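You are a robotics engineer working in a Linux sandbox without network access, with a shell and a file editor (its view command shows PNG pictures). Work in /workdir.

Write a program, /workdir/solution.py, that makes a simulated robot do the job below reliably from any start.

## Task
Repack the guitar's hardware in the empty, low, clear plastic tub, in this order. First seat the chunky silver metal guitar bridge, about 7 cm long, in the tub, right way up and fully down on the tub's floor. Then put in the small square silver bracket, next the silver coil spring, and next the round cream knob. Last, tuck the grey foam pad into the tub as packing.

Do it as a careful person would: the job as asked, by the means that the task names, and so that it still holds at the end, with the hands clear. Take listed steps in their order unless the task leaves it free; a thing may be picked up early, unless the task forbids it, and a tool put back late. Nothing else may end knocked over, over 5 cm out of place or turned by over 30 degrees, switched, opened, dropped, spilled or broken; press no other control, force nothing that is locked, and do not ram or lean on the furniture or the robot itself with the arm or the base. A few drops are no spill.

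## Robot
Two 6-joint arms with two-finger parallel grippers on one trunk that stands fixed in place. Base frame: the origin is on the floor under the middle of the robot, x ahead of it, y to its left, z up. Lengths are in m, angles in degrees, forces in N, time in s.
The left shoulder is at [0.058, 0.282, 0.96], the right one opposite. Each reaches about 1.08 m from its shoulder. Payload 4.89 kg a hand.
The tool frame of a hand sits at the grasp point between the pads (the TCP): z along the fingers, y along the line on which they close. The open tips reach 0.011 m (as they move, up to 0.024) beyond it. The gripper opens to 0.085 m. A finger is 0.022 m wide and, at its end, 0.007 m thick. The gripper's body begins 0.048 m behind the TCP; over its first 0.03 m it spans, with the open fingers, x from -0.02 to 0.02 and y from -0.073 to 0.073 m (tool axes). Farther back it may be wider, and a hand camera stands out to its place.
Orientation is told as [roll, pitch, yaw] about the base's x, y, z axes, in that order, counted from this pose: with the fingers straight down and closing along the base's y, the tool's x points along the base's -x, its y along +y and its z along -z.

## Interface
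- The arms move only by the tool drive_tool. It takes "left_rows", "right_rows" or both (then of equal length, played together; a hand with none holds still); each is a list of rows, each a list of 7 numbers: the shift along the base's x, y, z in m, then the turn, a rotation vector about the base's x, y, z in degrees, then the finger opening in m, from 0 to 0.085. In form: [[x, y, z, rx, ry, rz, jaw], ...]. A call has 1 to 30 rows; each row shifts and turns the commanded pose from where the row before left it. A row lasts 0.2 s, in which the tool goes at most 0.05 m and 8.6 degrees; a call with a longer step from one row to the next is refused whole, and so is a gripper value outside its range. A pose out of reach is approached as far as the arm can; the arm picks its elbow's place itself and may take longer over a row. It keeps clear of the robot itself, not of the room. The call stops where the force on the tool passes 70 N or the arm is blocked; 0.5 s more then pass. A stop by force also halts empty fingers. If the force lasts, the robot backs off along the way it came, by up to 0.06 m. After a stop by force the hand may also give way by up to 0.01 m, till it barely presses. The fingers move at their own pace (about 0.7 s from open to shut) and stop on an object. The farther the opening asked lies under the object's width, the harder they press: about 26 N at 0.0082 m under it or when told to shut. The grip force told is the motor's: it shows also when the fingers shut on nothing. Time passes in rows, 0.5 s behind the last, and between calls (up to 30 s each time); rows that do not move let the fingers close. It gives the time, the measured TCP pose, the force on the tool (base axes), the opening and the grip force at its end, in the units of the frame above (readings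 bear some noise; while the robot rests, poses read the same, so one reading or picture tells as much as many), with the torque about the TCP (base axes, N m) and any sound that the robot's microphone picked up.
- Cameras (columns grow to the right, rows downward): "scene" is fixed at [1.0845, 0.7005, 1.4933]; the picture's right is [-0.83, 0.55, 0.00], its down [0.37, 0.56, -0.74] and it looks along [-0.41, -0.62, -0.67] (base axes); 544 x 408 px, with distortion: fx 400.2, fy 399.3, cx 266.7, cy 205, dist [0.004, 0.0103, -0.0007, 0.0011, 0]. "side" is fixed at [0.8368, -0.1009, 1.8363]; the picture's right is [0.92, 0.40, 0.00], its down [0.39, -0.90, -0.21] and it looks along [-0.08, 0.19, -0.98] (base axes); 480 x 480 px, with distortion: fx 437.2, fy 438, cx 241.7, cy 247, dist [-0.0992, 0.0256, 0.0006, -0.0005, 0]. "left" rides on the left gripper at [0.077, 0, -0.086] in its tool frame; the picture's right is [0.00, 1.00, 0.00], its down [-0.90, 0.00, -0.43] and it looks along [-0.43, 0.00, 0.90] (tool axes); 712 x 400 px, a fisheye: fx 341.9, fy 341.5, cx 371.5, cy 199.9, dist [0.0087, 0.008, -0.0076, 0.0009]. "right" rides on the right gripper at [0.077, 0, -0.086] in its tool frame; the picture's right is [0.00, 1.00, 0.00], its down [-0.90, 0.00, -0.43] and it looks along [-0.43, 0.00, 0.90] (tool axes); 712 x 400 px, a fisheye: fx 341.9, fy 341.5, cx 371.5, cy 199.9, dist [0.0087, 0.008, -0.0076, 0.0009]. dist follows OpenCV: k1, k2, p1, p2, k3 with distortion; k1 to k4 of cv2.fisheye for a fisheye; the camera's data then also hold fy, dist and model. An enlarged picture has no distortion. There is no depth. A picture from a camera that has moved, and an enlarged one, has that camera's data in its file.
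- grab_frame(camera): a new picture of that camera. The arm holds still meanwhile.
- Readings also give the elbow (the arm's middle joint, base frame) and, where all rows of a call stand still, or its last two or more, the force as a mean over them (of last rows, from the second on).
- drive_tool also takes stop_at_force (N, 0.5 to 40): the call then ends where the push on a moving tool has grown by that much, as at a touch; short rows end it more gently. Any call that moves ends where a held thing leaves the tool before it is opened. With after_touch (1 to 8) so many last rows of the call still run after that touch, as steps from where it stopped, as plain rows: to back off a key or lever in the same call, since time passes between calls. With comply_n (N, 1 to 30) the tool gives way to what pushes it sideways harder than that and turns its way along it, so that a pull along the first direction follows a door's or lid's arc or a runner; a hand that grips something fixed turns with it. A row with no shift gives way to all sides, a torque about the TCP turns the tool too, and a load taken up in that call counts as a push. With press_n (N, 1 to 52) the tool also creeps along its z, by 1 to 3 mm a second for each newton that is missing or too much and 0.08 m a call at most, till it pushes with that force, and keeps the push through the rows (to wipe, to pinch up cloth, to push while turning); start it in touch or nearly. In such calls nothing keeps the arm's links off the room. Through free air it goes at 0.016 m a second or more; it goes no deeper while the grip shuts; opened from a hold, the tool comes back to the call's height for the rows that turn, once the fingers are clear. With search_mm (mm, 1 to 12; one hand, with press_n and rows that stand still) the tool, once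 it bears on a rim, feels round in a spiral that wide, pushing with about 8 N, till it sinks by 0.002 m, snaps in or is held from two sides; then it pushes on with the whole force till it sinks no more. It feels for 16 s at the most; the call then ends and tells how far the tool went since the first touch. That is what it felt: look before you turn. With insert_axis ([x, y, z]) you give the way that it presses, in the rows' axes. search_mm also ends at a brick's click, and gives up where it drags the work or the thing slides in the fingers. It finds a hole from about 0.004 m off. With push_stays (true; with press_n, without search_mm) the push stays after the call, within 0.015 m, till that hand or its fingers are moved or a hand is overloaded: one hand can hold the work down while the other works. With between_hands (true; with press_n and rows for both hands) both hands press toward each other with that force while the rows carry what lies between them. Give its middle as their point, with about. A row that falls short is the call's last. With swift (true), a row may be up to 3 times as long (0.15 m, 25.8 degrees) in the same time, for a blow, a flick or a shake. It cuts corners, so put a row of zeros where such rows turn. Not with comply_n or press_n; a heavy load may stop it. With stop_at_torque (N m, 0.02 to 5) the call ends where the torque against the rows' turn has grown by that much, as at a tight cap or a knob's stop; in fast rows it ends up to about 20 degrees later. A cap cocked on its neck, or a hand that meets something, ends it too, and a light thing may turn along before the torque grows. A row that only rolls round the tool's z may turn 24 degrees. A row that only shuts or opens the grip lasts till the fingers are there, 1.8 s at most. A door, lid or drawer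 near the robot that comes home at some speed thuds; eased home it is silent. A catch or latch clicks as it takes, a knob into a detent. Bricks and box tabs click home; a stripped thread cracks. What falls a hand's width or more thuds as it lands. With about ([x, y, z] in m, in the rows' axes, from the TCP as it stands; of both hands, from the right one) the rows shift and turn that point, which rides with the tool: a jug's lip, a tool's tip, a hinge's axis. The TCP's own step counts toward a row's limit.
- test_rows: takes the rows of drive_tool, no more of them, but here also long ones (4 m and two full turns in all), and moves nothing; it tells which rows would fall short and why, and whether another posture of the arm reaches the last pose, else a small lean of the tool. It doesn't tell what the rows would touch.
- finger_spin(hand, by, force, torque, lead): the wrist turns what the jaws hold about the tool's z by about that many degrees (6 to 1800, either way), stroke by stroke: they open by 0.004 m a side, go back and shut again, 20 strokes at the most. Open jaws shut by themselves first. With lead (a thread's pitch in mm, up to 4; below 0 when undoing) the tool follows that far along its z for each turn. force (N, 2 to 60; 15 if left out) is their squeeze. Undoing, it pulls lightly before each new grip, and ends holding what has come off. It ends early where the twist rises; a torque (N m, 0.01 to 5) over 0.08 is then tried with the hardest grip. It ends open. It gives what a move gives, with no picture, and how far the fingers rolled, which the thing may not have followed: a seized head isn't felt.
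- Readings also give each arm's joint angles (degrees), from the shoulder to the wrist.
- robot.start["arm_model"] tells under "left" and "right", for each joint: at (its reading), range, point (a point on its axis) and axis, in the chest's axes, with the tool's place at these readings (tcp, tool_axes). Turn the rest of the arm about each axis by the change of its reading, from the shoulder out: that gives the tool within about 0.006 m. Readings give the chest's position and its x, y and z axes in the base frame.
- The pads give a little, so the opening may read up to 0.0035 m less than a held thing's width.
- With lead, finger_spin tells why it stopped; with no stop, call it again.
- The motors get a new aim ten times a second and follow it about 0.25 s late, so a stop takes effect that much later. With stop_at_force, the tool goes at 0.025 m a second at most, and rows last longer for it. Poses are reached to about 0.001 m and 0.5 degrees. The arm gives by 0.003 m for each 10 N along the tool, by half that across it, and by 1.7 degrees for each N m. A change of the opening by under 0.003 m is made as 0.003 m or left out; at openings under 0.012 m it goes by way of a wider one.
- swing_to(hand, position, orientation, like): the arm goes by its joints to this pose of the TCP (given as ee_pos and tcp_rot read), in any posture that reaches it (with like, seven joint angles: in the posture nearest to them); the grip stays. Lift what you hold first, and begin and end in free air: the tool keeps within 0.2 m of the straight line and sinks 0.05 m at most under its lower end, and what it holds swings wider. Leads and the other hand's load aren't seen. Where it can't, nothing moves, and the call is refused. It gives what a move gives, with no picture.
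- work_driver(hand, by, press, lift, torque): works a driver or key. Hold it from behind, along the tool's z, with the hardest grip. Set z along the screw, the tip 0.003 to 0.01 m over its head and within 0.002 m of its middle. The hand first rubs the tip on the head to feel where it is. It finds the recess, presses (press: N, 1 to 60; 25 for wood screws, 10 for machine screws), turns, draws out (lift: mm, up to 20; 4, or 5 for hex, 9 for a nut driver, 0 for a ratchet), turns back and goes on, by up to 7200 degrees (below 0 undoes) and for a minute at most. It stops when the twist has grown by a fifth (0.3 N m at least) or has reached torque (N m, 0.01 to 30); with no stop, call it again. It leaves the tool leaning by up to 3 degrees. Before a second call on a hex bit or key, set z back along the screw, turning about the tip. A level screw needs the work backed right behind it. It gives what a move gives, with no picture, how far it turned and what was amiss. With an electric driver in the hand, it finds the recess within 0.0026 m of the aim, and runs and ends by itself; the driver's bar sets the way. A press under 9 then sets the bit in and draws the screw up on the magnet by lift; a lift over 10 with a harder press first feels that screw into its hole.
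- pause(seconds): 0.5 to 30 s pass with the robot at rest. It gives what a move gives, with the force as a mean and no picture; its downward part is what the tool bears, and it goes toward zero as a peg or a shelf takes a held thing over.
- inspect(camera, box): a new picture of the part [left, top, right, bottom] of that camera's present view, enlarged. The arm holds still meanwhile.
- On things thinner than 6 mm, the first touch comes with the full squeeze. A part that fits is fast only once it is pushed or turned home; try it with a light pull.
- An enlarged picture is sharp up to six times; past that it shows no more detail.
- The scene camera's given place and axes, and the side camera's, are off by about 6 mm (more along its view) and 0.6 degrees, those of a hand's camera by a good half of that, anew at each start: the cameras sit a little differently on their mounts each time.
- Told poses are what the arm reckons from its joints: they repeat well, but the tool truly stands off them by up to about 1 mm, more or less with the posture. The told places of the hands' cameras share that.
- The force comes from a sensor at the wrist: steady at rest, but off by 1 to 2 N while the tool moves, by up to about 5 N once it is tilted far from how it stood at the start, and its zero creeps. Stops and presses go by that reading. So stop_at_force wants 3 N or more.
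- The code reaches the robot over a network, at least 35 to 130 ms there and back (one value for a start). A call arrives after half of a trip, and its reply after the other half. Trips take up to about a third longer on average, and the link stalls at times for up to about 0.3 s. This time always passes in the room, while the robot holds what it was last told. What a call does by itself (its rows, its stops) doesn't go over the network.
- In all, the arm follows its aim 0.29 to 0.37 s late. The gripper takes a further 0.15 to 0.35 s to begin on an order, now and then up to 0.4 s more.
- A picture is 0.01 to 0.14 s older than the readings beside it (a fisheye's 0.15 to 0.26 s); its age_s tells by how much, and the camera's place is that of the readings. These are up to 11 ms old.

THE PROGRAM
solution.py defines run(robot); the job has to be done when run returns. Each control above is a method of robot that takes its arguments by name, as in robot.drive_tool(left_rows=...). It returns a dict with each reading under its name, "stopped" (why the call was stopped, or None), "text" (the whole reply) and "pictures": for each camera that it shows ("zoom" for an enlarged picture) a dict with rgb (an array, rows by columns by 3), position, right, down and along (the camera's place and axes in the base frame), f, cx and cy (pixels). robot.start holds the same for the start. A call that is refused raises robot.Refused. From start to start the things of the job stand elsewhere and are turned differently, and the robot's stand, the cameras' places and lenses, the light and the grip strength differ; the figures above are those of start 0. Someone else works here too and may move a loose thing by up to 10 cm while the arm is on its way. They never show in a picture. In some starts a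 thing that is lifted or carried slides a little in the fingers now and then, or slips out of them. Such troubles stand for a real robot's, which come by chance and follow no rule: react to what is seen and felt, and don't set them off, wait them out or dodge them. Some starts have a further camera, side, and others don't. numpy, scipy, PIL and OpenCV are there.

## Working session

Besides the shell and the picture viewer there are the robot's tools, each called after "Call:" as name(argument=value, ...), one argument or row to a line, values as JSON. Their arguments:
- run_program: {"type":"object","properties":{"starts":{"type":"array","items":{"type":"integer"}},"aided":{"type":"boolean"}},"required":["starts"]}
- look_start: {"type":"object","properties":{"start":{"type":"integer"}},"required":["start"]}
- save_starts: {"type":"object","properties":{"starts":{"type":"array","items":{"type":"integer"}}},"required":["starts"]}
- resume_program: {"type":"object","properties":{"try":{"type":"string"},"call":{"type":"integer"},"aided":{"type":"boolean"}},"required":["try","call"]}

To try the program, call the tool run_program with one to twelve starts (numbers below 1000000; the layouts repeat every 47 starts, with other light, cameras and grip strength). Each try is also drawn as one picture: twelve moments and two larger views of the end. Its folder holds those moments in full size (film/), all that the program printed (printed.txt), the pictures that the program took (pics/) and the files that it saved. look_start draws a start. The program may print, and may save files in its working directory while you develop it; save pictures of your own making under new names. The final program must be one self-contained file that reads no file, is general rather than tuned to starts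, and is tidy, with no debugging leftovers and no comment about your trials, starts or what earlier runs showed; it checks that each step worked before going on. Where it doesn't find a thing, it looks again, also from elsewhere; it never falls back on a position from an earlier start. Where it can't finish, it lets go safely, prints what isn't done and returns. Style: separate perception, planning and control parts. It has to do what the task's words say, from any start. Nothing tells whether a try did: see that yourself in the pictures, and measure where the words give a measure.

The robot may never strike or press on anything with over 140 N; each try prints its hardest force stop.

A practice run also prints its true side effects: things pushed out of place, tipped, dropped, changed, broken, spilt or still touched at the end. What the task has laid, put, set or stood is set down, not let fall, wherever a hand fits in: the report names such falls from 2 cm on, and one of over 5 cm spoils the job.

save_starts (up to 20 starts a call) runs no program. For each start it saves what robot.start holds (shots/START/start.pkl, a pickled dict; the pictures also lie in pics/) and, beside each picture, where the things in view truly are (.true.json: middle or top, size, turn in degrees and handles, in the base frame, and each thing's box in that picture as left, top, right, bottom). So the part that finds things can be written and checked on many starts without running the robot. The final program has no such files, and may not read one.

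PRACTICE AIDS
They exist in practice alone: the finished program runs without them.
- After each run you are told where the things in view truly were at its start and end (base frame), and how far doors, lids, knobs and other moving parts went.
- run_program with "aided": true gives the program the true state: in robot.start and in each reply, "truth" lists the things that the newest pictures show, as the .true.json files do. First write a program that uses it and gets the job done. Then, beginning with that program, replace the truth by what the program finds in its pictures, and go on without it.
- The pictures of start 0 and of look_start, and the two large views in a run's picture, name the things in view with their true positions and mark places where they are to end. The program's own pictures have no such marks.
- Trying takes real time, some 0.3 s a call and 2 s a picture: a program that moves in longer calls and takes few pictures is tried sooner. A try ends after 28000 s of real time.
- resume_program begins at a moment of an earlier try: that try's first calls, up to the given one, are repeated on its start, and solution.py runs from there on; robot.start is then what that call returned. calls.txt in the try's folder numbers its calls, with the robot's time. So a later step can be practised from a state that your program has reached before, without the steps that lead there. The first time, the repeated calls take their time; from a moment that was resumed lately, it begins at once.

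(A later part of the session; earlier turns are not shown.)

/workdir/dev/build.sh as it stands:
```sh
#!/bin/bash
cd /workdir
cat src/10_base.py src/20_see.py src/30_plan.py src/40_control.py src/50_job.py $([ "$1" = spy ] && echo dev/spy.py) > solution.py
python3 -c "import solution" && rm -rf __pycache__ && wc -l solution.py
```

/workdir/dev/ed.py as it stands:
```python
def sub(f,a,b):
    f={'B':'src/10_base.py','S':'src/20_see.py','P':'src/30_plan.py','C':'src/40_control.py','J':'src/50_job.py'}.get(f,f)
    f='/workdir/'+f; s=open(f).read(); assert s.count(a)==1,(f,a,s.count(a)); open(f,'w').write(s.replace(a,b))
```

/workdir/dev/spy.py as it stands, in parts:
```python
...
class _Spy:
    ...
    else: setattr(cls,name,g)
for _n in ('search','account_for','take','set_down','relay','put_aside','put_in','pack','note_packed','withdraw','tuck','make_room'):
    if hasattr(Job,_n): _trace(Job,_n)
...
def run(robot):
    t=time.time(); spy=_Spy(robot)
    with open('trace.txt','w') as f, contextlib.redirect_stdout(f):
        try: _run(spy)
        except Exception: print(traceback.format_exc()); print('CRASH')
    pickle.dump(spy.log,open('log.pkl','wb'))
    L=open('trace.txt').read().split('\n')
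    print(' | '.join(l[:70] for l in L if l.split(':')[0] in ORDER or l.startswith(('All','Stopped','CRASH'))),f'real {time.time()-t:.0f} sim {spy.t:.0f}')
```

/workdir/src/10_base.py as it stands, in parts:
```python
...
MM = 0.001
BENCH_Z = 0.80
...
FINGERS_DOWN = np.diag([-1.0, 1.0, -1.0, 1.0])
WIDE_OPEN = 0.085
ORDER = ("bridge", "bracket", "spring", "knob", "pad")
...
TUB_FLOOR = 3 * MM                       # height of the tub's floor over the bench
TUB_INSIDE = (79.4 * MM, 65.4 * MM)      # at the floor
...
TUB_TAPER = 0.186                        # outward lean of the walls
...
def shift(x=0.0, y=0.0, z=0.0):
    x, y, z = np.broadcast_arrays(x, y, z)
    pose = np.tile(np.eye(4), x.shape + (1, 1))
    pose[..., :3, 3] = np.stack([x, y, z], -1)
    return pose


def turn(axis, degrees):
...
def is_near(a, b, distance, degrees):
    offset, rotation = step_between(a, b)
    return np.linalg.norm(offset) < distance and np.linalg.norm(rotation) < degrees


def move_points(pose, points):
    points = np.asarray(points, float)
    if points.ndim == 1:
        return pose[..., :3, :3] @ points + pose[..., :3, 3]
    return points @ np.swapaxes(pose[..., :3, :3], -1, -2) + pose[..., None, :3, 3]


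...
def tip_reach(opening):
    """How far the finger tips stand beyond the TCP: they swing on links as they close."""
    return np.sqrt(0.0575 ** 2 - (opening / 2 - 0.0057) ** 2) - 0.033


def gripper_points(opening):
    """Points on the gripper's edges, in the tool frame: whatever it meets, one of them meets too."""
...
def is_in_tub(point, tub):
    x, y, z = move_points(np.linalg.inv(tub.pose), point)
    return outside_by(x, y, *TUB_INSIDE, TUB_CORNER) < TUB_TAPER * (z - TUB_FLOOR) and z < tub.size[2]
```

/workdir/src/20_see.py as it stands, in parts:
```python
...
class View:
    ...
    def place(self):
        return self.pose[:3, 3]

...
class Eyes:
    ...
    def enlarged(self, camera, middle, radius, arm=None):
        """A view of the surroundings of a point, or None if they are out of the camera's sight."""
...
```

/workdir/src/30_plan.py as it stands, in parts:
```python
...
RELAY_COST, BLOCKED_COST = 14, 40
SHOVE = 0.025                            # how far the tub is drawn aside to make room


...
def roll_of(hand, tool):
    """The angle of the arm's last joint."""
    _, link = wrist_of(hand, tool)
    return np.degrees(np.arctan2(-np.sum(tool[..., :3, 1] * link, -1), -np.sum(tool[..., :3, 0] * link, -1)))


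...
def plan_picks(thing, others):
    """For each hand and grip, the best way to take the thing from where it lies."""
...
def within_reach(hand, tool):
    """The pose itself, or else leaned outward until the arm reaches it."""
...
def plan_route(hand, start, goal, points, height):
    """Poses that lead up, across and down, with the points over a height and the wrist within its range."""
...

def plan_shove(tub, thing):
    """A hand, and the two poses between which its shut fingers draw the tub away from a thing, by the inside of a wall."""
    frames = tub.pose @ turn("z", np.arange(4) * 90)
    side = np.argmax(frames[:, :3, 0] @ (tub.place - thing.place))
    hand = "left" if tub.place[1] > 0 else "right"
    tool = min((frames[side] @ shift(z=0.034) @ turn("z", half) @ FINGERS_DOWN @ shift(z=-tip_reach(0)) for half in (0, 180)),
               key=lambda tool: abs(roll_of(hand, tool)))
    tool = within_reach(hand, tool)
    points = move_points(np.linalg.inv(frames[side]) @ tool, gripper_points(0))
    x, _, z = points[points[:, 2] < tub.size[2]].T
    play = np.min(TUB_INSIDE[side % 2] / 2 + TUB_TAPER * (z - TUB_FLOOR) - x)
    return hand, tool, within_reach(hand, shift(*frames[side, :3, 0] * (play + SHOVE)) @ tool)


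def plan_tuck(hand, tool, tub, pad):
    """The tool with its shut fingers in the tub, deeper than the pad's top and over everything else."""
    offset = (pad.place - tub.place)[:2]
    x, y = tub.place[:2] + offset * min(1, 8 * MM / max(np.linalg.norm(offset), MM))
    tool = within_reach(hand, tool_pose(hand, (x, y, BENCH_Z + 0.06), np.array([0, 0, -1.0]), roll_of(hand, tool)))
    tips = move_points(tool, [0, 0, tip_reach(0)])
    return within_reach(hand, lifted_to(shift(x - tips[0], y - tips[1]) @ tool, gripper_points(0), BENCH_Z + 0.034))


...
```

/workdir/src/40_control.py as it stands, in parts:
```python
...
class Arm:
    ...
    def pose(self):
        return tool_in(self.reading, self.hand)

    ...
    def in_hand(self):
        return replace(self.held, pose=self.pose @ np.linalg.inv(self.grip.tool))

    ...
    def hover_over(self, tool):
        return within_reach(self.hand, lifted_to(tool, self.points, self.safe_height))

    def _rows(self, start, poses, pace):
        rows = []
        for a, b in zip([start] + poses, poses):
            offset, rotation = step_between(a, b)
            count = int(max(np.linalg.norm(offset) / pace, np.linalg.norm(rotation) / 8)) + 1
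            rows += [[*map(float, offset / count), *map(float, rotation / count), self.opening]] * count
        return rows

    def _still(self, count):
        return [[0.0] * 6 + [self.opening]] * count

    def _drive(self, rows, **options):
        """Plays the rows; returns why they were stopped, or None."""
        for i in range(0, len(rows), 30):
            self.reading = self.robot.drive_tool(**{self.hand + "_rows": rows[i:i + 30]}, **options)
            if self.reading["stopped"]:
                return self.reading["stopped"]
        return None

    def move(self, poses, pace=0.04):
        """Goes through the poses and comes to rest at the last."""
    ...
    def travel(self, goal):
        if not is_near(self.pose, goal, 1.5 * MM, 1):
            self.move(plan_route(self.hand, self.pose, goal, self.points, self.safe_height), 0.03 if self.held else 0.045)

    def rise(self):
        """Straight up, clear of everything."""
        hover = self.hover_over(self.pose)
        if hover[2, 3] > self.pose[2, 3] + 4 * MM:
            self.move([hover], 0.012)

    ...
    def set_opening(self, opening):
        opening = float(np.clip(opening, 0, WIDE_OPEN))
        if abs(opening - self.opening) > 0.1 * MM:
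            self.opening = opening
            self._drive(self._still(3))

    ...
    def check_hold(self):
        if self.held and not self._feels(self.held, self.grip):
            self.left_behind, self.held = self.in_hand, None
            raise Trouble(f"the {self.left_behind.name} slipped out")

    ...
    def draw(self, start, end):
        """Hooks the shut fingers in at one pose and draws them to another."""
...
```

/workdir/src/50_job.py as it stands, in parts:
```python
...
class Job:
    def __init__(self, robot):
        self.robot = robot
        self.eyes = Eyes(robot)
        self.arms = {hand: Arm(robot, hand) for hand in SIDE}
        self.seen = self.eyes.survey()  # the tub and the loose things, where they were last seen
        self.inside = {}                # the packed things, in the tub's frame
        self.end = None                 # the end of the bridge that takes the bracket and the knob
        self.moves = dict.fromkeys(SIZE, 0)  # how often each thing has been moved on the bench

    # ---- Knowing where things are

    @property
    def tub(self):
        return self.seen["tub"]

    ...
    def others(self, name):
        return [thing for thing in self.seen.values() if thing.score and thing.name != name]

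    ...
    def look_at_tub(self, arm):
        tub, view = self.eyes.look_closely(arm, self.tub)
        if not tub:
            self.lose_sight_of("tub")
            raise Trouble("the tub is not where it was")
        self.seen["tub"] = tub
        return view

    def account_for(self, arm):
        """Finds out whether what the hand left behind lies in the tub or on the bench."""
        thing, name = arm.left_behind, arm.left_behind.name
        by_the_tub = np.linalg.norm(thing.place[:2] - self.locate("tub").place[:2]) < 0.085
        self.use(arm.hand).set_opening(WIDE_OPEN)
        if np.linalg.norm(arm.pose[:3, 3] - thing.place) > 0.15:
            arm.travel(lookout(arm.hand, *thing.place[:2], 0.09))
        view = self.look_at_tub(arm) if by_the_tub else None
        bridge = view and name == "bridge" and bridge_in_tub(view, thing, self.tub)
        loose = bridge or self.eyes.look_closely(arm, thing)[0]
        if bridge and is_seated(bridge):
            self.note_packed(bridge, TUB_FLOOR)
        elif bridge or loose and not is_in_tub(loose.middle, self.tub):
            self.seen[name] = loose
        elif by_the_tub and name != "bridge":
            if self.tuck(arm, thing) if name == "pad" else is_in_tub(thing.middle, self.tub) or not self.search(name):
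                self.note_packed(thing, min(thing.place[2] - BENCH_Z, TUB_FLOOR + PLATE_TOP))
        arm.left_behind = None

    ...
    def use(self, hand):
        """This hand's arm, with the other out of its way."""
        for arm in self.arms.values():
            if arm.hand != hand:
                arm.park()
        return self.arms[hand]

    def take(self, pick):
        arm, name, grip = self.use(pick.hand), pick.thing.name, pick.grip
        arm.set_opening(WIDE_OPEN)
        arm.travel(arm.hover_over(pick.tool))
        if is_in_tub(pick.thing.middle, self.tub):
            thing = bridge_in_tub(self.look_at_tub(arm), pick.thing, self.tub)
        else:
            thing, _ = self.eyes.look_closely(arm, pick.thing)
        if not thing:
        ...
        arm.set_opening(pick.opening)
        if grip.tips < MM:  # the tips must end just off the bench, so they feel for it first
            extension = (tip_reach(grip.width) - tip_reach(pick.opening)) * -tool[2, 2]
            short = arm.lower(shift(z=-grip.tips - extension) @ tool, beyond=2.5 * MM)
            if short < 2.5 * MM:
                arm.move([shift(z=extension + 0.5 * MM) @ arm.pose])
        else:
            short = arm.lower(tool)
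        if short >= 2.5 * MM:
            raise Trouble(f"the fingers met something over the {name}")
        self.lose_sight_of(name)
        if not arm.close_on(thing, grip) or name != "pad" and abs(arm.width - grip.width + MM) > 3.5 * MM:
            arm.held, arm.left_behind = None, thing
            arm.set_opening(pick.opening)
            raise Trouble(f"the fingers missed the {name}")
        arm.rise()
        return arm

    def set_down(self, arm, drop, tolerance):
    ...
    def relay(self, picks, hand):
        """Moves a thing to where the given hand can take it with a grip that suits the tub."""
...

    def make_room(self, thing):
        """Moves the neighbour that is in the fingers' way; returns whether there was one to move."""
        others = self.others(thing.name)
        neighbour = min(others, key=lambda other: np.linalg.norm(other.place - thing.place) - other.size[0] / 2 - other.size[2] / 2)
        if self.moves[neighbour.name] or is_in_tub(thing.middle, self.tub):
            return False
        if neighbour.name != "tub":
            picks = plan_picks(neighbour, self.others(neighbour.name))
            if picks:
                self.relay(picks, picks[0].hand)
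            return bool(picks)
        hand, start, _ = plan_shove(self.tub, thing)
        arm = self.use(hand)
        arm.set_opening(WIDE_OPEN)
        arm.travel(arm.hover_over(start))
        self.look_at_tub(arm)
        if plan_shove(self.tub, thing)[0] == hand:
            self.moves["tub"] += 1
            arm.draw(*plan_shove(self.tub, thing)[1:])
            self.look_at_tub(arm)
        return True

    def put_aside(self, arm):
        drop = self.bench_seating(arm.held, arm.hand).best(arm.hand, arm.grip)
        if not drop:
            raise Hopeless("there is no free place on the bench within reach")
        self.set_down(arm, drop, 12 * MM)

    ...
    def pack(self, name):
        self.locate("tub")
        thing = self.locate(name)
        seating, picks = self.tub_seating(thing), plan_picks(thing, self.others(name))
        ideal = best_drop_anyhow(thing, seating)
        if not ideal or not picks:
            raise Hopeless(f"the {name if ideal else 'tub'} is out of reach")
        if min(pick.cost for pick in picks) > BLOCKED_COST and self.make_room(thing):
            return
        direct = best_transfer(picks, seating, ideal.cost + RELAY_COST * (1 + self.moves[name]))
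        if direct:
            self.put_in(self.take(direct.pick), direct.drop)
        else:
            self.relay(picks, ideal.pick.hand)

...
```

```bash
cd /workdir/dev && python3 - <<'EOF'
from ed import sub
s=open('/workdir/src/30_plan.py').read()
a=s.index('def plan_shove'); b=s.index('def plan_tuck')
s=s[:a]+'''def pick_cost(thing, others):
    return min((pick.cost for pick in plan_picks(thing, others)), default=np.inf)


def choose_shove(tub, thing, loose, shoved):
    """Toward which wall and how far to draw the tub so that a thing comes free, while the tub stays near its place."""
    def cost(option):
        wall, distance = option
        offset = (tub.pose @ turn("z", 90 * wall))[:3, 0] * distance
        moved = replace(tub, pose=shift(*offset) @ tub.pose)
        bumps = any(np.linalg.norm(other.place - moved.place) < min(np.linalg.norm(other.place - tub.place), 0.055 + other.size[0] / 2)
                    for other in loose)
        astray = max(np.linalg.norm(shoved + offset) - 0.043, 0)
        return pick_cost(thing, [moved, *loose]) + 10 * bumps + (distance + offset[0] + 8 * astray) / (8 * MM)
    return min(product(range(4), (0.018, 0.028, 0.04)), key=cost)


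def plan_shove(hand, tub, wall, distance):
    """The two poses between which the shut fingers draw the tub along by the inside of a wall."""
    frame = tub.pose @ turn("z", 90 * wall)
    tools = frame @ shift(z=0.036) @ turn("z", np.array([0, 180])) @ FINGERS_DOWN @ shift(z=-tip_reach(0))
    tool = within_reach(hand, tools[np.abs(roll_of(hand, tools)).argmin()])
    points = move_points(np.linalg.inv(frame) @ tool, gripper_points(0))
    x, _, z = points[points[:, 2] < tub.size[2]].T
    play = np.min(TUB_INSIDE[wall % 2] / 2 + TUB_TAPER * (z - TUB_FLOOR) - x)
    return tool, within_reach(hand, shift(*frame[:3, 0] * (play + distance)) @ tool)


'''+s[b:]
open('/workdir/src/30_plan.py','w').write(s)
sub('P',"SHOVE = 0.025                            # how far the tub is drawn aside to make room\n","")
s=open('/workdir/src/50_job.py').read()
a=s.index('    def make_room'); b=s.index('    def put_aside')
s=s[:a]+'''    def shove_tub(self, thing, loose):
        wall, distance = choose_shove(self.tub, thing, loose, self.shoved)
        arm = self.use("left" if self.tub.place[1] > 0 else "right")
        arm.set_opening(WIDE_OPEN)
        arm.travel(arm.hover_over(plan_shove(arm.hand, self.tub, wall, distance)[0]))
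        expected = self.tub.place
        self.look_at_tub(arm)
        before = self.tub.place
        if np.linalg.norm(before - expected) < 0.01:
            self.moves["tub"] += 1
            arm.draw(*plan_shove(arm.hand, self.tub, wall, distance))
            self.look_at_tub(arm)
            self.shoved += self.tub.place - before

    def make_room(self, thing):
        """Moves the neighbour that is in the fingers' way; returns whether there was one to move."""
        loose = [other for other in self.others(thing.name) if other.name != "tub"]
        if pick_cost(thing, loose) > BLOCKED_COST:
            neighbour = min(loose, key=lambda other: np.linalg.norm(other.place - thing.place) - other.size[0] / 2)
            picks = self.picks_for(neighbour) if self.moves[neighbour.name] < 2 else []
            if picks:
                self.relay(picks, picks[0].hand)
            return bool(picks)
        if self.moves["tub"] >= 4 or is_in_tub(thing.middle, self.tub):
            return False
        self.shove_tub(thing, loose)
        return True

'''+s[b:]
open('/workdir/src/50_job.py','w').write(s)
sub('J',"has been moved on the bench\n","has been moved on the bench\n        self.shoved = np.zeros(3)            # how far the tub has been drawn aside\n        self.failed = []                     # tool poses at which a pick came to nothing\n")
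sub('J','''    def take(self, pick):''','''    def picks_for(self, thing):
        return [replace(pick, cost=pick.cost + 6 * sum(is_near(pick.tool, tool, 0.012, 18) for tool in self.failed))
                for pick in plan_picks(thing, self.others(thing.name))]

    def take(self, pick):''')
sub('J',"plan_picks(thing, self.others(name))\n        ideal","self.picks_for(thing)\n        ideal")
sub('J','''        if short >= 2.5 * MM:
''','''        self.failed.append(tool)
        if short >= 2.5 * MM:
''')
sub('J','''        arm.rise()
        return arm
''','''        self.failed.pop()
        arm.rise()
        return arm
''')
sub('J',"        if min(pick.cost for pick in picks) > BLOCKED_COST and self.make_room(thing):","        if pick_cost(thing, self.others(name)) > BLOCKED_COST and self.make_room(thing):")
sub('J','''        elif by_the_tub and name != "bridge":
''','''        elif by_the_tub and name != "bridge" and (is_in_tub(thing.middle, self.tub) or thing.place[2] > BENCH_Z + 0.04):
''')
EOF
cat > inject.py <<'EOF'


_INJECT = dict(bridge=3, bracket=1, spring=2, knob=2, pad=1)
_rng = np.random.default_rng()
_put_in = Job.put_in
def _put_in_dropping(self, arm, drop):
    name = arm.held.name
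    if _INJECT.get(name, 0) > 0:
        _INJECT[name] -= 1
        route = plan_route(arm.hand, arm.pose, arm.hover_over(drop.tool), arm.points, arm.safe_height)
        rows = arm._rows(arm.pose, route, 0.03)
        ends = arm.pose[:3, 3] + np.cumsum(np.array(rows)[:, :3], 0) + (arm.in_hand.middle - arm.pose[:3, 3])
        want = _rng.uniform(0.03, 0.115)
        k = int(np.argmin(np.abs(np.linalg.norm(ends[:, :2] - self.tub.place[:2], axis=1) - want)))
        print(f"INJECT {name} at {want:.3f} row {k}/{len(rows)}")
        rows = [r if i < k else r[:6] + [min(arm.grip.width + 0.008, 0.085)] for i, r in enumerate(rows[:k + 5])]
        rows += [[0.0] * 6 + rows[-1][6:]] * 3
        for i in range(0, len(rows), 30): arm._drive(rows[i:i + 30])
        arm._drive(arm._still(3))
        for cam in ('scene',):
            v = self.eyes.enlarged(cam, self.tub.middle, 0.14)
        t = _Spy.me.T; print("LANDED", name, t[name], 'TUB', t['tub']['centre'], t['tub'].get('size'))
        arm.check_hold()
    return _put_in(self, arm, drop)
Job.put_in = _put_in_dropping
STEPS_PER_THING = 30
EOF
sed -i 's/\$(\[ "\$1" = spy \] && echo dev\/spy.py)/$(for x in "$@"; do echo dev\/$x.py; done)/' build.sh; sed -i "s/'withdraw','tuck','make_room'/'withdraw','tuck','make_room','shove_tub','turn_over'/" spy.py
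python3 - <<'EOF'
from ed import sub
sub('dev/spy.py',"""print(' | '.join(l[:70] for l in L if l.split(':')[0] in ORDER or l.startswith(('All','Stopped','CRASH')))""","""import collections; print(' | '.join(f'{k} x{c}' if c>1 else k for k,c in collections.Counter(l.replace('the ','')[:50] for l in L if l.split(':')[0] in ORDER or l.startswith(('All','Stopped','CRASH'))).items())""")
EOF
./build.sh spy inject; python3 -c "
import pickle; L=pickle.load(open('/workdir/runs/012_start53/log.pkl','rb')); print([t for t in L[0]['rep']['truth'] if 'bridge' in t['name']])"
```

```text
1532 solution.py
[{'name': 'guitar bridge', 'centre': [0.764, 0.007, 0.811], 'size': [0.072, 0.034, 0.022], 'yaw': 96.0, 'tilt': 0, 'foot_top_z': [0.8, 0.821]}]
```

Call:
run_program(
  starts=[69,70,71,72,73,75,77,78],
  aided=true,
)

```text
start 69: the program ran to its end; ended at 128 s after 43 calls; force stops 0; side effects: hardware tub was pushed out of place; picture: runs/013_start69/film.png
truly, at the start (base frame, m): guitar bridge middle [0.846, -0.076, 0.811], turned 131.0 degrees; clear hardware tub top [0.967, 0.017, 0.803], turned -2.0 degrees; jack bracket middle [0.921, 0.208, 0.802], turned 47.0 degrees; clear hardware tub middle [0.967, 0.017, 0.824], turned -6.0 degrees; tremolo spring middle [0.828, 0.409, 0.804], turned -147.0 degrees; control knob middle [0.825, 0.351, 0.806], turned -151.0 degrees; grey foam cleaning pad middle [0.98, 0.14, 0.814]
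truly, at the end (base frame, m): guitar bridge middle [0.926, 0.006, 0.807], turned 170.0 degrees; clear hardware tub top [0.982, 0.074, 0.803], turned -16.0 degrees; jack bracket middle [0.921, 0.208, 0.802], turned 47.0 degrees; clear hardware tub middle [0.982, 0.074, 0.824], turned -20.0 degrees; tremolo spring middle [0.828, 0.409, 0.804], turned -147.0 degrees; control knob middle [0.825, 0.351, 0.806], turned -151.0 degrees; grey foam cleaning pad middle [0.981, 0.142, 0.814]
truly, parts that move: third tuning peg turns from 0 (shut) to 360 (open) degrees: 0 at the start, 0 to 0 on the way, 0 at the end; second tuning peg turns from 0 (shut) to 360 (open) degrees: 0 at the start, 0 to 0 on the way, 0 at the end; third string post turns from 0 (shut) to 360 (open) degrees: 0 at the start, 0 to 0 on the way, 0 at the end; second string post turns from 0 (shut) to 360 (open) degrees: 0 at the start, 0 to 0 on the way, 0 at the end; first tuning peg turns from 0 (shut) to 360 (open) degrees: 0 at the start, 0 to 0 on the way, 0 at the end; ink pad lid turns from 0 (shut) to 115 (open) degrees: -0 at the start, -0 to -0 on the way, -0 at the end
bridge: bridge slipped out | Stopped, as bridge is nowhere to be seen. Not pack real 319 sim 128

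start 70: the program ran to its end; ended at 364 s after 183 calls; force stops 0; side effects: none; picture: runs/013_start70/film.png
truly, at the start (base frame, m): guitar bridge middle [0.854, -0.12, 0.811], turned 56.0 degrees; clear hardware tub top [0.73, -0.025, 0.803], turned -42.0 degrees; jack bracket middle [0.707, -0.236, 0.802], turned -5.0 degrees; clear hardware tub middle [0.73, -0.025, 0.824], turned -46.0 degrees; tremolo spring middle [0.72, 0.228, 0.804], turned -75.0 degrees; control knob middle [0.739, 0.301, 0.806], turned -123.0 degrees; grey foam cleaning pad middle [0.734, 0.393, 0.814]
truly, at the end (base frame, m): guitar bridge middle [0.724, -0.064, 0.815], turned -7.0 degrees; clear hardware tub top [0.723, -0.062, 0.803], turned -38.0 degrees; jack bracket middle [0.741, -0.071, 0.819], turned -9.0 degrees; clear hardware tub middle [0.723, -0.062, 0.824], turned -42.0 degrees; tremolo spring middle [0.725, -0.038, 0.808], turned 154.0 degrees; control knob middle [0.739, 0.301, 0.806], turned -123.0 degrees; grey foam cleaning pad middle [0.734, 0.393, 0.814]; nine volt battery middle [0.815, -0.271, 0.808], turned -90.0 degrees
truly, parts that move: control plate tone knob turns from 0 (shut) to 300 (open) degrees: 0 at the start, 0 to 0 on the way, 0 at the end; third tuning peg turns from 0 (shut) to 360 (open) degrees: 0 at the start, 0 to 0 on the way, 0 at the end; third string post turns from 0 (shut) to 360 (open) degrees: 0 at the start, 0 to 0 on the way, 0 at the end; second tuning peg turns from 0 (shut) to 360 (open) degrees: 0 at the start, 0 to 0 on the way, 0 at the end; first tuning peg turns from 0 (shut) to 360 (open) degrees: 0 at the start, 0 to 0 on the way, 0 at the end; first string post turns from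 0 (shut) to 360 (open) degrees: 0 at the start, 0 to 0 on the way, 0 at the end; sixth tuning peg turns from 0 (shut) to 360 (open) degrees: -0 at the start, -0 to -0 on the way, -0 at the end; fifth tuning peg turns from 0 (shut) to 360 (open) degrees: -0 at the start, -0 to -0 on the way, -0 at the end
bridge: bridge slipped out | bracket: fingers missed bracket x2 | bracket: bracket slipped out x3 | spring: spring slipped out | spring: spring is not where it was x2 | spring: spring lies elsewhere than planned | Stopped, as spring is out of reach. Not packed: sp real 868 sim 364

start 71: the program ran to its end; ended at 214 s after 88 calls; force stops 0; side effects: none; picture: runs/013_start71/film.png
truly, at the start (base frame, m): guitar bridge middle [0.892, -0.128, 0.811], turned -112.0 degrees; clear hardware tub top [0.858, 0.056, 0.803], turned 141.0 degrees; jack bracket middle [0.903, -0.261, 0.802], turned 81.0 degrees; clear hardware tub middle [0.858, 0.056, 0.824], turned 137.0 degrees; tremolo spring middle [0.96, 0.242, 0.804], turned -167.0 degrees; control knob middle [0.785, -0.106, 0.806], turned -2.0 degrees; grey foam cleaning pad middle [0.795, 0.416, 0.814]; nine volt battery middle [0.865, -0.287, 0.808], turned -90.0 degrees
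truly, at the end (base frame, m): guitar bridge middle [0.865, 0.005, 0.807], turned -166.0 degrees; clear hardware tub top [0.852, 0.08, 0.803], turned 136.0 degrees; jack bracket middle [0.903, -0.261, 0.802], turned 81.0 degrees; clear hardware tub middle [0.852, 0.08, 0.824], turned 132.0 degrees; tremolo spring middle [0.96, 0.242, 0.804], turned -167.0 degrees; control knob middle [0.785, -0.106, 0.806], turned -2.0 degrees; grey foam cleaning pad middle [0.795, 0.416, 0.814]; nine volt battery middle [0.865, -0.287, 0.808], turned -90.0 degrees
truly, parts that move: third tuning peg turns from 0 (shut) to 360 (open) degrees: 0 at the start, 0 to 0 on the way, 0 at the end; control plate tone knob turns from 0 (shut) to 300 (open) degrees: 0 at the start, 0 to 0 on the way, 0 at the end; second tuning peg turns from 0 (shut) to 360 (open) degrees: 0 at the start, 0 to 0 on the way, 0 at the end; first tuning peg turns from 0 (shut) to 360 (open) degrees: 0 at the start, 0 to 0 on the way, 0 at the end; sixth tuning peg turns from 0 (shut) to 360 (open) degrees: -0 at the start, -0 to -0 on the way, -0 at the end; fifth tuning peg turns from 0 (shut) to 360 (open) degrees: -0 at the start, -0 to -0 on the way, -0 at the end; fourth tuning peg turns from 0 (shut) to 360 (open) degrees: -0 at the start, -0 to -0 on the way, -0 at the end; ink pad lid turns from 0 (shut) to 115 (open) degrees: -0 at the start, -0 to -0 on the way, -0 at the end
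bridge: bridge slipped out x3 | bridge: bridge is not where it was | Stopped, as bridge is nowhere to be seen. Not pack real 534 sim 214

start 72: the program ran to its end; ended at 524 s after 262 calls; force stops 0; side effects: hardware tub was pushed out of place; picture: runs/013_start72/film.png
truly, at the start (base frame, m): guitar bridge middle [0.827, -0.167, 0.811], turned 100.0 degrees; clear hardware tub top [0.941, 0.015, 0.803], turned 21.0 degrees; jack bracket middle [0.891, -0.238, 0.802], turned 74.0 degrees; clear hardware tub middle [0.941, 0.015, 0.824], turned 17.0 degrees; tremolo spring middle [0.793, -0.06, 0.804], turned -111.0 degrees; control knob middle [0.764, 0.314, 0.806], turned -31.0 degrees; grey foam cleaning pad middle [0.764, 0.228, 0.814]
truly, at the end (base frame, m): guitar bridge middle [0.899, 0.091, 0.815], turned -174.0 degrees; clear hardware tub top [0.901, 0.091, 0.803], turned 11.0 degrees; jack bracket middle [0.917, 0.101, 0.819], turned 7.0 degrees; clear hardware tub middle [0.901, 0.091, 0.824], turned 7.0 degrees; tremolo spring middle [0.868, 0.065, 0.823], turned 143.0 degrees; control knob middle [0.764, 0.314, 0.806], turned -31.0 degrees; grey foam cleaning pad middle [0.764, 0.228, 0.814]
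truly, parts that move: control plate tone knob turns from 0 (shut) to 300 (open) degrees: 0 at the start, 0 to 0 on the way, 0 at the end; control plate volume knob turns from 0 (shut) to 300 (open) degrees: 0 at the start, 0 to 0 on the way, 0 at the end; third tuning peg turns from 0 (shut) to 360 (open) degrees: 0 at the start, 0 to 0 on the way, 0 at the end; third string post turns from 0 (shut) to 360 (open) degrees: 0 at the start, 0 to 0 on the way, 0 at the end; second tuning peg turns from 0 (shut) to 360 (open) degrees: 0 at the start, 0 to 0 on the way, 0 at the end; sixth string post turns from 0 (shut) to 360 (open) degrees: -0 at the start, -0 to -0 on the way, -0 at the end; second string post turns from 0 (shut) to 360 (open) degrees: 0 at the start, 0 to 0 on the way, 0 at the end; sixth tuning peg turns from 0 (shut) to 360 (open) degrees: -0 at the start, -0 to -0 on the way, -0 at the end
bridge: bridge slipped out x4 | bridge: bridge lies elsewhere than planned | bracket: bracket slipped out x2 | spring: spring slipped out x2 | spring: spring is not where it was | Stopped, as spring is nowhere to be seen. Not pack real 1263 sim 524

start 73: the program ran to its end; ended at 273 s after 105 calls; force stops 0; side effects: hardware tub was pushed out of place; picture: runs/013_start73/film.png
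truly, at the start (base frame, m): guitar bridge middle [0.938, -0.197, 0.811], turned -6.0 degrees; clear hardware tub top [0.876, -0.018, 0.803], turned 151.0 degrees; jack bracket middle [0.777, -0.131, 0.802], turned 50.0 degrees; clear hardware tub middle [0.876, -0.018, 0.824], turned 147.0 degrees; tremolo spring middle [0.865, 0.139, 0.804], turned 165.0 degrees; control knob middle [0.9, 0.213, 0.806], turned -46.0 degrees; grey foam cleaning pad middle [0.792, 0.175, 0.814]; nine volt battery middle [0.865, -0.247, 0.808], turned -90.0 degrees
truly, at the end (base frame, m): guitar bridge middle [0.872, -0.104, 0.807], turned -160.0 degrees; clear hardware tub top [0.941, -0.021, 0.803], turned -156.0 degrees; jack bracket middle [0.777, -0.131, 0.802], turned 50.0 degrees; clear hardware tub middle [0.941, -0.021, 0.824], turned -160.0 degrees; tremolo spring middle [0.865, 0.139, 0.804], turned 165.0 degrees; control knob middle [0.9, 0.213, 0.806], turned -46.0 degrees; grey foam cleaning pad middle [0.792, 0.175, 0.814]
truly, parts that move: control plate tone knob turns from 0 (shut) to 300 (open) degrees: 0 at the start, 0 to 0 on the way, 0 at the end; control plate volume knob turns from 0 (shut) to 300 (open) degrees: 0 at the start, 0 to 0 on the way, 0 at the end; third tuning peg turns from 0 (shut) to 360 (open) degrees: 0 at the start, 0 to 0 on the way, 0 at the end; second tuning peg turns from 0 (shut) to 360 (open) degrees: 0 at the start, 0 to 0 on the way, 0 at the end; first tuning peg turns from 0 (shut) to 360 (open) degrees: 0 at the start, 0 to 0 on the way, 0 at the end; sixth tuning peg turns from 0 (shut) to 360 (open) degrees: -0 at the start, -0 to -0 on the way, -0 at the end; fourth tuning peg turns from 0 (shut) to 360 (open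) degrees: -0 at the start, -0 to -0 on the way, -0 at the end; fifth tuning peg turns from 0 (shut) to 360 (open) degrees: -0 at the start, -0 to -0 on the way, -0 at the end
bridge: bridge slipped out x3 | Stopped, as bridge is nowhere to be seen. Not pack real 610 sim 273

start 75: the program ran to its end; ended at 153 s after 63 calls; force stops 0; side effects: none; picture: runs/013_start75/film.png
truly, at the start (base frame, m): guitar bridge middle [0.763, -0.081, 0.811], turned 55.0 degrees; clear hardware tub top [0.814, 0.09, 0.803], turned 132.0 degrees; jack bracket middle [0.747, -0.015, 0.802], turned 77.0 degrees; clear hardware tub middle [0.814, 0.09, 0.824], turned 128.0 degrees; tremolo spring middle [0.917, 0.179, 0.804], turned -93.0 degrees; control knob middle [0.854, 0.442, 0.806], turned 28.0 degrees; grey foam cleaning pad middle [0.749, 0.508, 0.814]
truly, at the end (base frame, m): guitar bridge middle [0.823, 0.043, 0.807], turned -61.0 degrees; clear hardware tub top [0.846, 0.124, 0.803], turned 150.0 degrees; jack bracket middle [0.747, -0.015, 0.802], turned 77.0 degrees; clear hardware tub middle [0.846, 0.124, 0.824], turned 146.0 degrees; tremolo spring middle [0.917, 0.179, 0.804], turned -93.0 degrees; control knob middle [0.854, 0.442, 0.806], turned 28.0 degrees; grey foam cleaning pad middle [0.749, 0.508, 0.814]
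truly, parts that move: third tuning peg turns from 0 (shut) to 360 (open) degrees: 0 at the start, 0 to 0 on the way, 0 at the end; second tuning peg turns from 0 (shut) to 360 (open) degrees: 0 at the start, 0 to 0 on the way, 0 at the end; first tuning peg turns from 0 (shut) to 360 (open) degrees: 0 at the start, 0 to 0 on the way, 0 at the end; sixth tuning peg turns from 0 (shut) to 360 (open) degrees: -0 at the start, -0 to -0 on the way, -0 at the end; third string post turns from 0 (shut) to 360 (open) degrees: 0 at the start, 0 to 0 on the way, 0 at the end; second string post turns from 0 (shut) to 360 (open) degrees: 0 at the start, 0 to 0 on the way, 0 at the end; sixth string post turns from 0 (shut) to 360 (open) degrees: -0 at the start, -0 to -0 on the way, -0 at the end; fourth tuning peg turns from 0 (shut) to 360 (open) degrees: -0 at the start, -0 to -0 on the way, -0 at the end
bridge: bridge slipped out x2 | Stopped, as bridge is nowhere to be seen. Not pack real 374 sim 152

start 77: the program ran to its end; ended at 407 s after 217 calls; force stops 0; side effects: jack bracket on the floor; hardware tub was pushed out of place; picture: runs/013_start77/film.png
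truly, at the start (base frame, m): guitar bridge middle [0.862, -0.177, 0.811], turned -81.0 degrees; clear hardware tub top [0.785, 0.069, 0.803], turned 6.0 degrees; jack bracket middle [0.749, -0.113, 0.802], turned 39.0 degrees; clear hardware tub middle [0.785, 0.069, 0.824], turned 2.0 degrees; tremolo spring middle [0.877, 0.03, 0.804], turned 129.0 degrees; control knob middle [0.895, 0.114, 0.806], turned 105.0 degrees; grey foam cleaning pad middle [0.938, 0.238, 0.814]; nine volt battery middle [0.865, -0.339, 0.808], turned -90.0 degrees
truly, at the end (base frame, m): guitar bridge middle [0.784, -0.003, 0.815], turned 147.0 degrees; clear hardware tub top [0.786, -0.004, 0.803], turned -29.0 degrees; jack bracket middle [0.362, 0.093, 0.002], turned -137.0 degrees; clear hardware tub middle [0.786, -0.004, 0.824], turned -33.0 degrees; tremolo spring middle [0.775, 0.005, 0.821], turned 180.0 degrees; control knob middle [0.895, 0.114, 0.806], turned 105.0 degrees; grey foam cleaning pad middle [0.938, 0.238, 0.814]; nine volt battery middle [0.865, -0.339, 0.808], turned -90.0 degrees
truly, parts that move: ink pad lid turns from 0 (shut) to 115 (open) degrees: -0 at the start, -0 to -0 on the way, -0 at the end; control plate tone knob turns from 0 (shut) to 300 (open) degrees: 0 at the start, 0 to 0 on the way, 0 at the end; third tuning peg turns from 0 (shut) to 360 (open) degrees: 0 at the start, 0 to 0 on the way, 0 at the end; second tuning peg turns from 0 (shut) to 360 (open) degrees: 0 at the start, 0 to 0 on the way, 0 at the end; first tuning peg turns from 0 (shut) to 360 (open) degrees: 0 at the start, 0 to 0 on the way, 0 at the end; third string post turns from 0 (shut) to 360 (open) degrees: 0 at the start, 0 to 0 on the way, 0 at the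 end; second string post turns from 0 (shut) to 360 (open) degrees: 0 at the start, 0 to 0 on the way, 0 at the end; fifth string post turns from 0 (shut) to 360 (open) degrees: -0 at the start, -0 to -0 on the way, -0 at the end
bridge: bridge slipped out x3 | bracket: bracket slipped out | spring: spring slipped out x2 | spring: spring is not where it was | Stopped, as spring is nowhere to be seen. Not pack real 1011 sim 407

start 78: the program ran to its end; ended at 768 s after 392 calls; force stops 0; side effects: job card was pushed out of place; hardware tub was pushed out of place; picture: runs/013_start78/film.png
truly, at the start (base frame, m): guitar bridge middle [0.769, -0.195, 0.811], turned 177.0 degrees; clear hardware tub top [0.951, -0.133, 0.803], turned -99.0 degrees; jack bracket middle [0.782, -0.335, 0.802], turned 172.0 degrees; clear hardware tub middle [0.951, -0.133, 0.824], turned -103.0 degrees; tremolo spring middle [0.975, 0.14, 0.804], turned -61.0 degrees; control knob middle [0.793, 0.21, 0.806], turned -17.0 degrees; grey foam cleaning pad middle [0.86, 0.091, 0.814]; nine volt battery middle [0.865, -0.399, 0.808], turned -90.0 degrees
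truly, at the end (base frame, m): guitar bridge middle [1.082, -0.169, 0.815], turned -115.0 degrees; clear hardware tub top [1.087, -0.169, 0.803], turned -88.0 degrees; jack bracket middle [1.079, -0.199, 0.824], turned -8.0 degrees; clear hardware tub middle [1.087, -0.169, 0.824], turned -92.0 degrees; tremolo spring middle [1.08, -0.164, 0.821], turned -100.0 degrees; control knob middle [1.063, -0.138, 0.814], turned -127.0 degrees; grey foam cleaning pad middle [0.86, 0.091, 0.814]; nine volt battery middle [0.865, -0.399, 0.808], turned -90.0 degrees
truly, parts that move: control plate tone knob turns from 0 (shut) to 300 (open) degrees: 0 at the start, 0 to 0 on the way, 0 at the end; third tuning peg turns from 0 (shut) to 360 (open) degrees: 0 at the start, 0 to 0 on the way, 0 at the end; control plate volume knob turns from 0 (shut) to 300 (open) degrees: 0 at the start, 0 to 0 on the way, 0 at the end; second tuning peg turns from 0 (shut) to 360 (open) degrees: 0 at the start, 0 to 0 on the way, 0 at the end; first tuning peg turns from 0 (shut) to 360 (open) degrees: 0 at the start, 0 to 0 on the way, 0 at the end; ink pad lid turns from 0 (shut) to 115 (open) degrees: -0 at the start, -0 to -0 on the way, -0 at the end; third string post turns from 0 (shut) to 360 (open) degrees: 0 at the start, 0 to 0 on the way, 0 at the end; second string post turns from 0 (shut) to 360 (open) degrees: 0 at the start, 0 to 0 on the way, 0 at the end
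bridge: bridge slipped out x4 | bracket: bracket slipped out | spring: spring slipped out x2 | spring: fingers met something over spring | knob: knob slipped out | pad: pad is not where it was x15 | Stopped, as pad did not go in after many tries. No real 1919 sim 768
```

```bash
cd /workdir; ls; ls dev src; wc -l src/*; cat dev/build.sh; cat src/10_base.py
```

```text
dev
pics
runs
shots
solution.py
src
start0
view
dev:
aided_eyes.py
bare.py
build.sh
c2.py
close1.py
close2.py
coarse.py
colour.py
common.py
data.py
ed.py
explore_head.py
fing.py
fing2.py
fing3.py
fing4.py
geo0.py
geo1.py
in1.py
in2.py
in3.py
in4.py
inject.py
load.py
logview.py
meas.py
plantest.py
quiet.py
r2.py
r3.py
r4.py
reach.py
runlog.py
sheet.py
spy.py
sum2.py
survey.py
tools_summary.py
vw.py

src:
10_base.py
20_see.py
30_plan.py
40_control.py
50_job.py
  175 src/10_base.py
  480 src/20_see.py
  344 src/30_plan.py
  158 src/40_control.py
  289 src/50_job.py
 1446 total
#!/bin/bash
cd /workdir
cat src/10_base.py src/20_see.py src/30_plan.py src/40_control.py src/50_job.py $(for x in "$@"; do echo dev/$x.py; done) > solution.py
python3 -c "import solution" && rm -rf __pycache__ && wc -l solution.py
"""Repack the guitar's hardware in the clear tub: bridge, bracket, spring, knob, foam pad.

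Parts: shapes and geometry, perception, planning, control, and the job that ties them together.
Lengths are in metres and angles in degrees. A pose is a 4 x 4 matrix; most helpers also take stacks.
"""
from contextlib import suppress
from dataclasses import dataclass, replace
from functools import cached_property
from itertools import product

import cv2
import numpy as np
from scipy import ndimage
from scipy.spatial.transform import Rotation

# ======================================================================================
# Shapes and geometry
# ======================================================================================

MM = 0.001
BENCH_Z = 0.80
SIDE = {"left": 1, "right": -1}
FINGERS_DOWN = np.diag([-1.0, 1.0, -1.0, 1.0])
WIDE_OPEN = 0.085
ORDER = ("bridge", "bracket", "spring", "knob", "pad")

# A thing's frame lies in the middle of its underside, x along its length, z up.
SIZE = {
    "tub": (107 * MM, 94 * MM, 48 * MM),
    "bridge": (72 * MM, 34 * MM, 21.5 * MM),
    "bracket": (24 * MM, 21 * MM, 3.7 * MM),
    "spring": (40 * MM, 8 * MM, 8 * MM),
    "knob": (24 * MM, 24 * MM, 12.3 * MM),
    "pad": (59.5 * MM, 39 * MM, 28 * MM),
}
TUB_FLOOR = 3 * MM                       # height of the tub's floor over the bench
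TUB_INSIDE = (79.4 * MM, 65.4 * MM)      # at the floor
TUB_CORNER = 14 * MM                     # radius of the floor's corners
TUB_TAPER = 0.186                        # outward lean of the walls
BLOCK = (66 * MM, 26 * MM, 11 * MM)      # the block on which the bridge stands
PLATE_TOP = 13.5 * MM                    # the bridge's plate lies on the block
LIP_Y, LIP_THICKNESS = 16 * MM, 2 * MM   # the lip stands on the plate's +y edge


@dataclass
class Thing:
    name: str
    pose: np.ndarray
    size: tuple
    score: float = 1.0     # how well it was seen; zero while its place is unknown

    @property
    def place(self):
        return self.pose[:3, 3]

    @property
    def middle(self):
        return move_points(self.pose, [0, 0, self.size[2] / 2])


def shift(x=0.0, y=0.0, z=0.0):
    x, y, z = np.broadcast_arrays(x, y, z)
    pose = np.tile(np.eye(4), x.shape + (1, 1))
    pose[..., :3, 3] = np.stack([x, y, z], -1)
    return pose


def turn(axis, degrees):
    angle = np.radians(degrees)
    i, j = {"x": (1, 2), "y": (2, 0), "z": (0, 1)}[axis]
    pose = np.tile(np.eye(4), np.shape(angle) + (1, 1))
    pose[..., i, i] = pose[..., j, j] = np.cos(angle)
    pose[..., j, i], pose[..., i, j] = np.sin(angle), -np.sin(angle)
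    return pose


def nudge(offset, rotation):
    """The pose that shifts by an offset and turns by a rotation vector."""
    pose = shift(*offset)
    pose[:3, :3] = Rotation.from_rotvec(rotation, degrees=True).as_matrix()
    return pose


def step_between(a, b):
    """Shift and rotation vector, in base axes, that lead from pose a to pose b."""
    return b[:3, 3] - a[:3, 3], Rotation.from_matrix(b[:3, :3] @ a[:3, :3].T).as_rotvec(degrees=True)


def is_near(a, b, distance, degrees):
    offset, rotation = step_between(a, b)
    return np.linalg.norm(offset) < distance and np.linalg.norm(rotation) < degrees


def move_points(pose, points):
    points = np.asarray(points, float)
    if points.ndim == 1:
        return pose[..., :3, :3] @ points + pose[..., :3, 3]
    return points @ np.swapaxes(pose[..., :3, :3], -1, -2) + pose[..., None, :3, 3]


def yaw_of(pose):
    return np.degrees(np.arctan2(pose[..., 1, 0], pose[..., 0, 0]))


def tilt_of(pose):
    return np.degrees(np.arccos(np.clip(pose[..., 2, 2], -1, 1)))


def outside_by(x, y, length, width, radius=0.0):
    """Signed distance from a rounded rectangle that lies round the origin."""
    dx, dy = np.abs(x) - length / 2 + radius, np.abs(y) - width / 2 + radius
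    return np.hypot(np.maximum(dx, 0), np.maximum(dy, 0)) + np.minimum(np.maximum(dx, dy), 0) - radius


def polyline(corners, spacing):
    """Points along the straight pieces between the corners."""
    corners = np.asarray(corners, float)
    pieces = [np.linspace(a, b, int(np.linalg.norm(b - a) / spacing) + 1, endpoint=False)
              for a, b in zip(corners, corners[1:])]
    return np.vstack(pieces + [corners[-1:]])


def rounded_rectangle(length, width, radius, z, spacing):
    """Points on a level rounded rectangle, anticlockwise, the first repeated at the end."""
    corners = []
    for quarter, (sx, sy) in enumerate(((1, 1), (-1, 1), (-1, -1), (1, -1))):
        angles = (quarter + np.linspace(0, 1, int(1.6 * radius / spacing) + 2)) * np.pi / 2
        corners += [(sx * (length / 2 - radius) + radius * np.cos(a),
                     sy * (width / 2 - radius) + radius * np.sin(a), z) for a in angles]
    points = polyline(corners + corners[:1], spacing)
    return points[np.r_[True, np.linalg.norm(np.diff(points, axis=0), axis=1) > 1e-7]]


def tool_in(reading, hand):
    """The tool's pose as a reading of the robot tells it."""
    pose = shift(*reading[hand + "_ee_pos"])
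    pose[:3, :3] = Rotation.from_euler("xyz", reading[hand + "_tcp_rot"], degrees=True).as_matrix()
    return pose @ FINGERS_DOWN


def tip_reach(opening):
    """How far the finger tips stand beyond the TCP: they swing on links as they close."""
    return np.sqrt(0.0575 ** 2 - (opening / 2 - 0.0057) ** 2) - 0.033


def gripper_points(opening):
    """Points on the gripper's edges, in the tool frame: whatever it meets, one of them meets too."""
    half, tip = opening / 2 / MM, tip_reach(opening) / MM
    pad = [(11, 0, 37), (11, 0, 0), (11, 7.5, 0), (11, 7.5, 37)]
    back = [(7.5, 12, 6), (7.5, 14.3, 10), (7.5, 14.5, 37), (9, 23, 42), (13, 31, 46), (13, 35, 52)]
    lines = [pad, back, [(13.5, 0, 42), (13.5, 12, 42)]]
    lines += [[(0, y, s), (x, y, s)] for x, y, s in (pad[1], pad[2], back[0], back[1], back[4])]
    finger = np.vstack([polyline([(x, half + y, tip - s) for x, y, s in line], 4) for line in lines])
    links = np.vstack([polyline([(13, half + 35, tip - 52), (13, 70, -72)], 6),
                       polyline([(19, half + 6, tip - 60), (20, 25, -48), (20, 0, -48)], 8)])
    quarter = np.vstack([finger, links])
    boxes = [(x, y, z) for y in (-16, 0, 16) for x, z in ((65, -93), (86, -83), (100, -108), (-55, -82))]
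    return np.vstack([quarter * [sx, sy, 1] for sx in (1, -1) for sy in (1, -1)] + [boxes]) * MM


def underside_points(thing):
    """Points on the edges with which a thing would meet what lies below it, in its own frame."""
    length, width, height = thing.size
    rings = {
        "bridge": [(*BLOCK[:2], 0, 0), (length, width, 0, BLOCK[2])],
        "spring": [(length, 0.1 * MM, 0, 0), (length, width, 0, height / 2)],
        "pad": [(length - 3 * MM, width - 3 * MM, 3 * MM, 0), (length / 2, width / 2, 0, 0)],  # its edges give way
        "knob": [(0.76 * length, 0.76 * width, 0.38 * width, 0), (length, width, width / 2, 0.75 * height)],
    }.get(thing.name, [(length, width, 0, 0), (length / 2, width / 2, 0, 0)])
    return np.vstack([rounded_rectangle(*ring, 5 * MM) for ring in rings])


def is_in_tub(point, tub):
    x, y, z = move_points(np.linalg.inv(tub.pose), point)
    return outside_by(x, y, *TUB_INSIDE, TUB_CORNER) < TUB_TAPER * (z - TUB_FLOOR) and z < tub.size[2]
```

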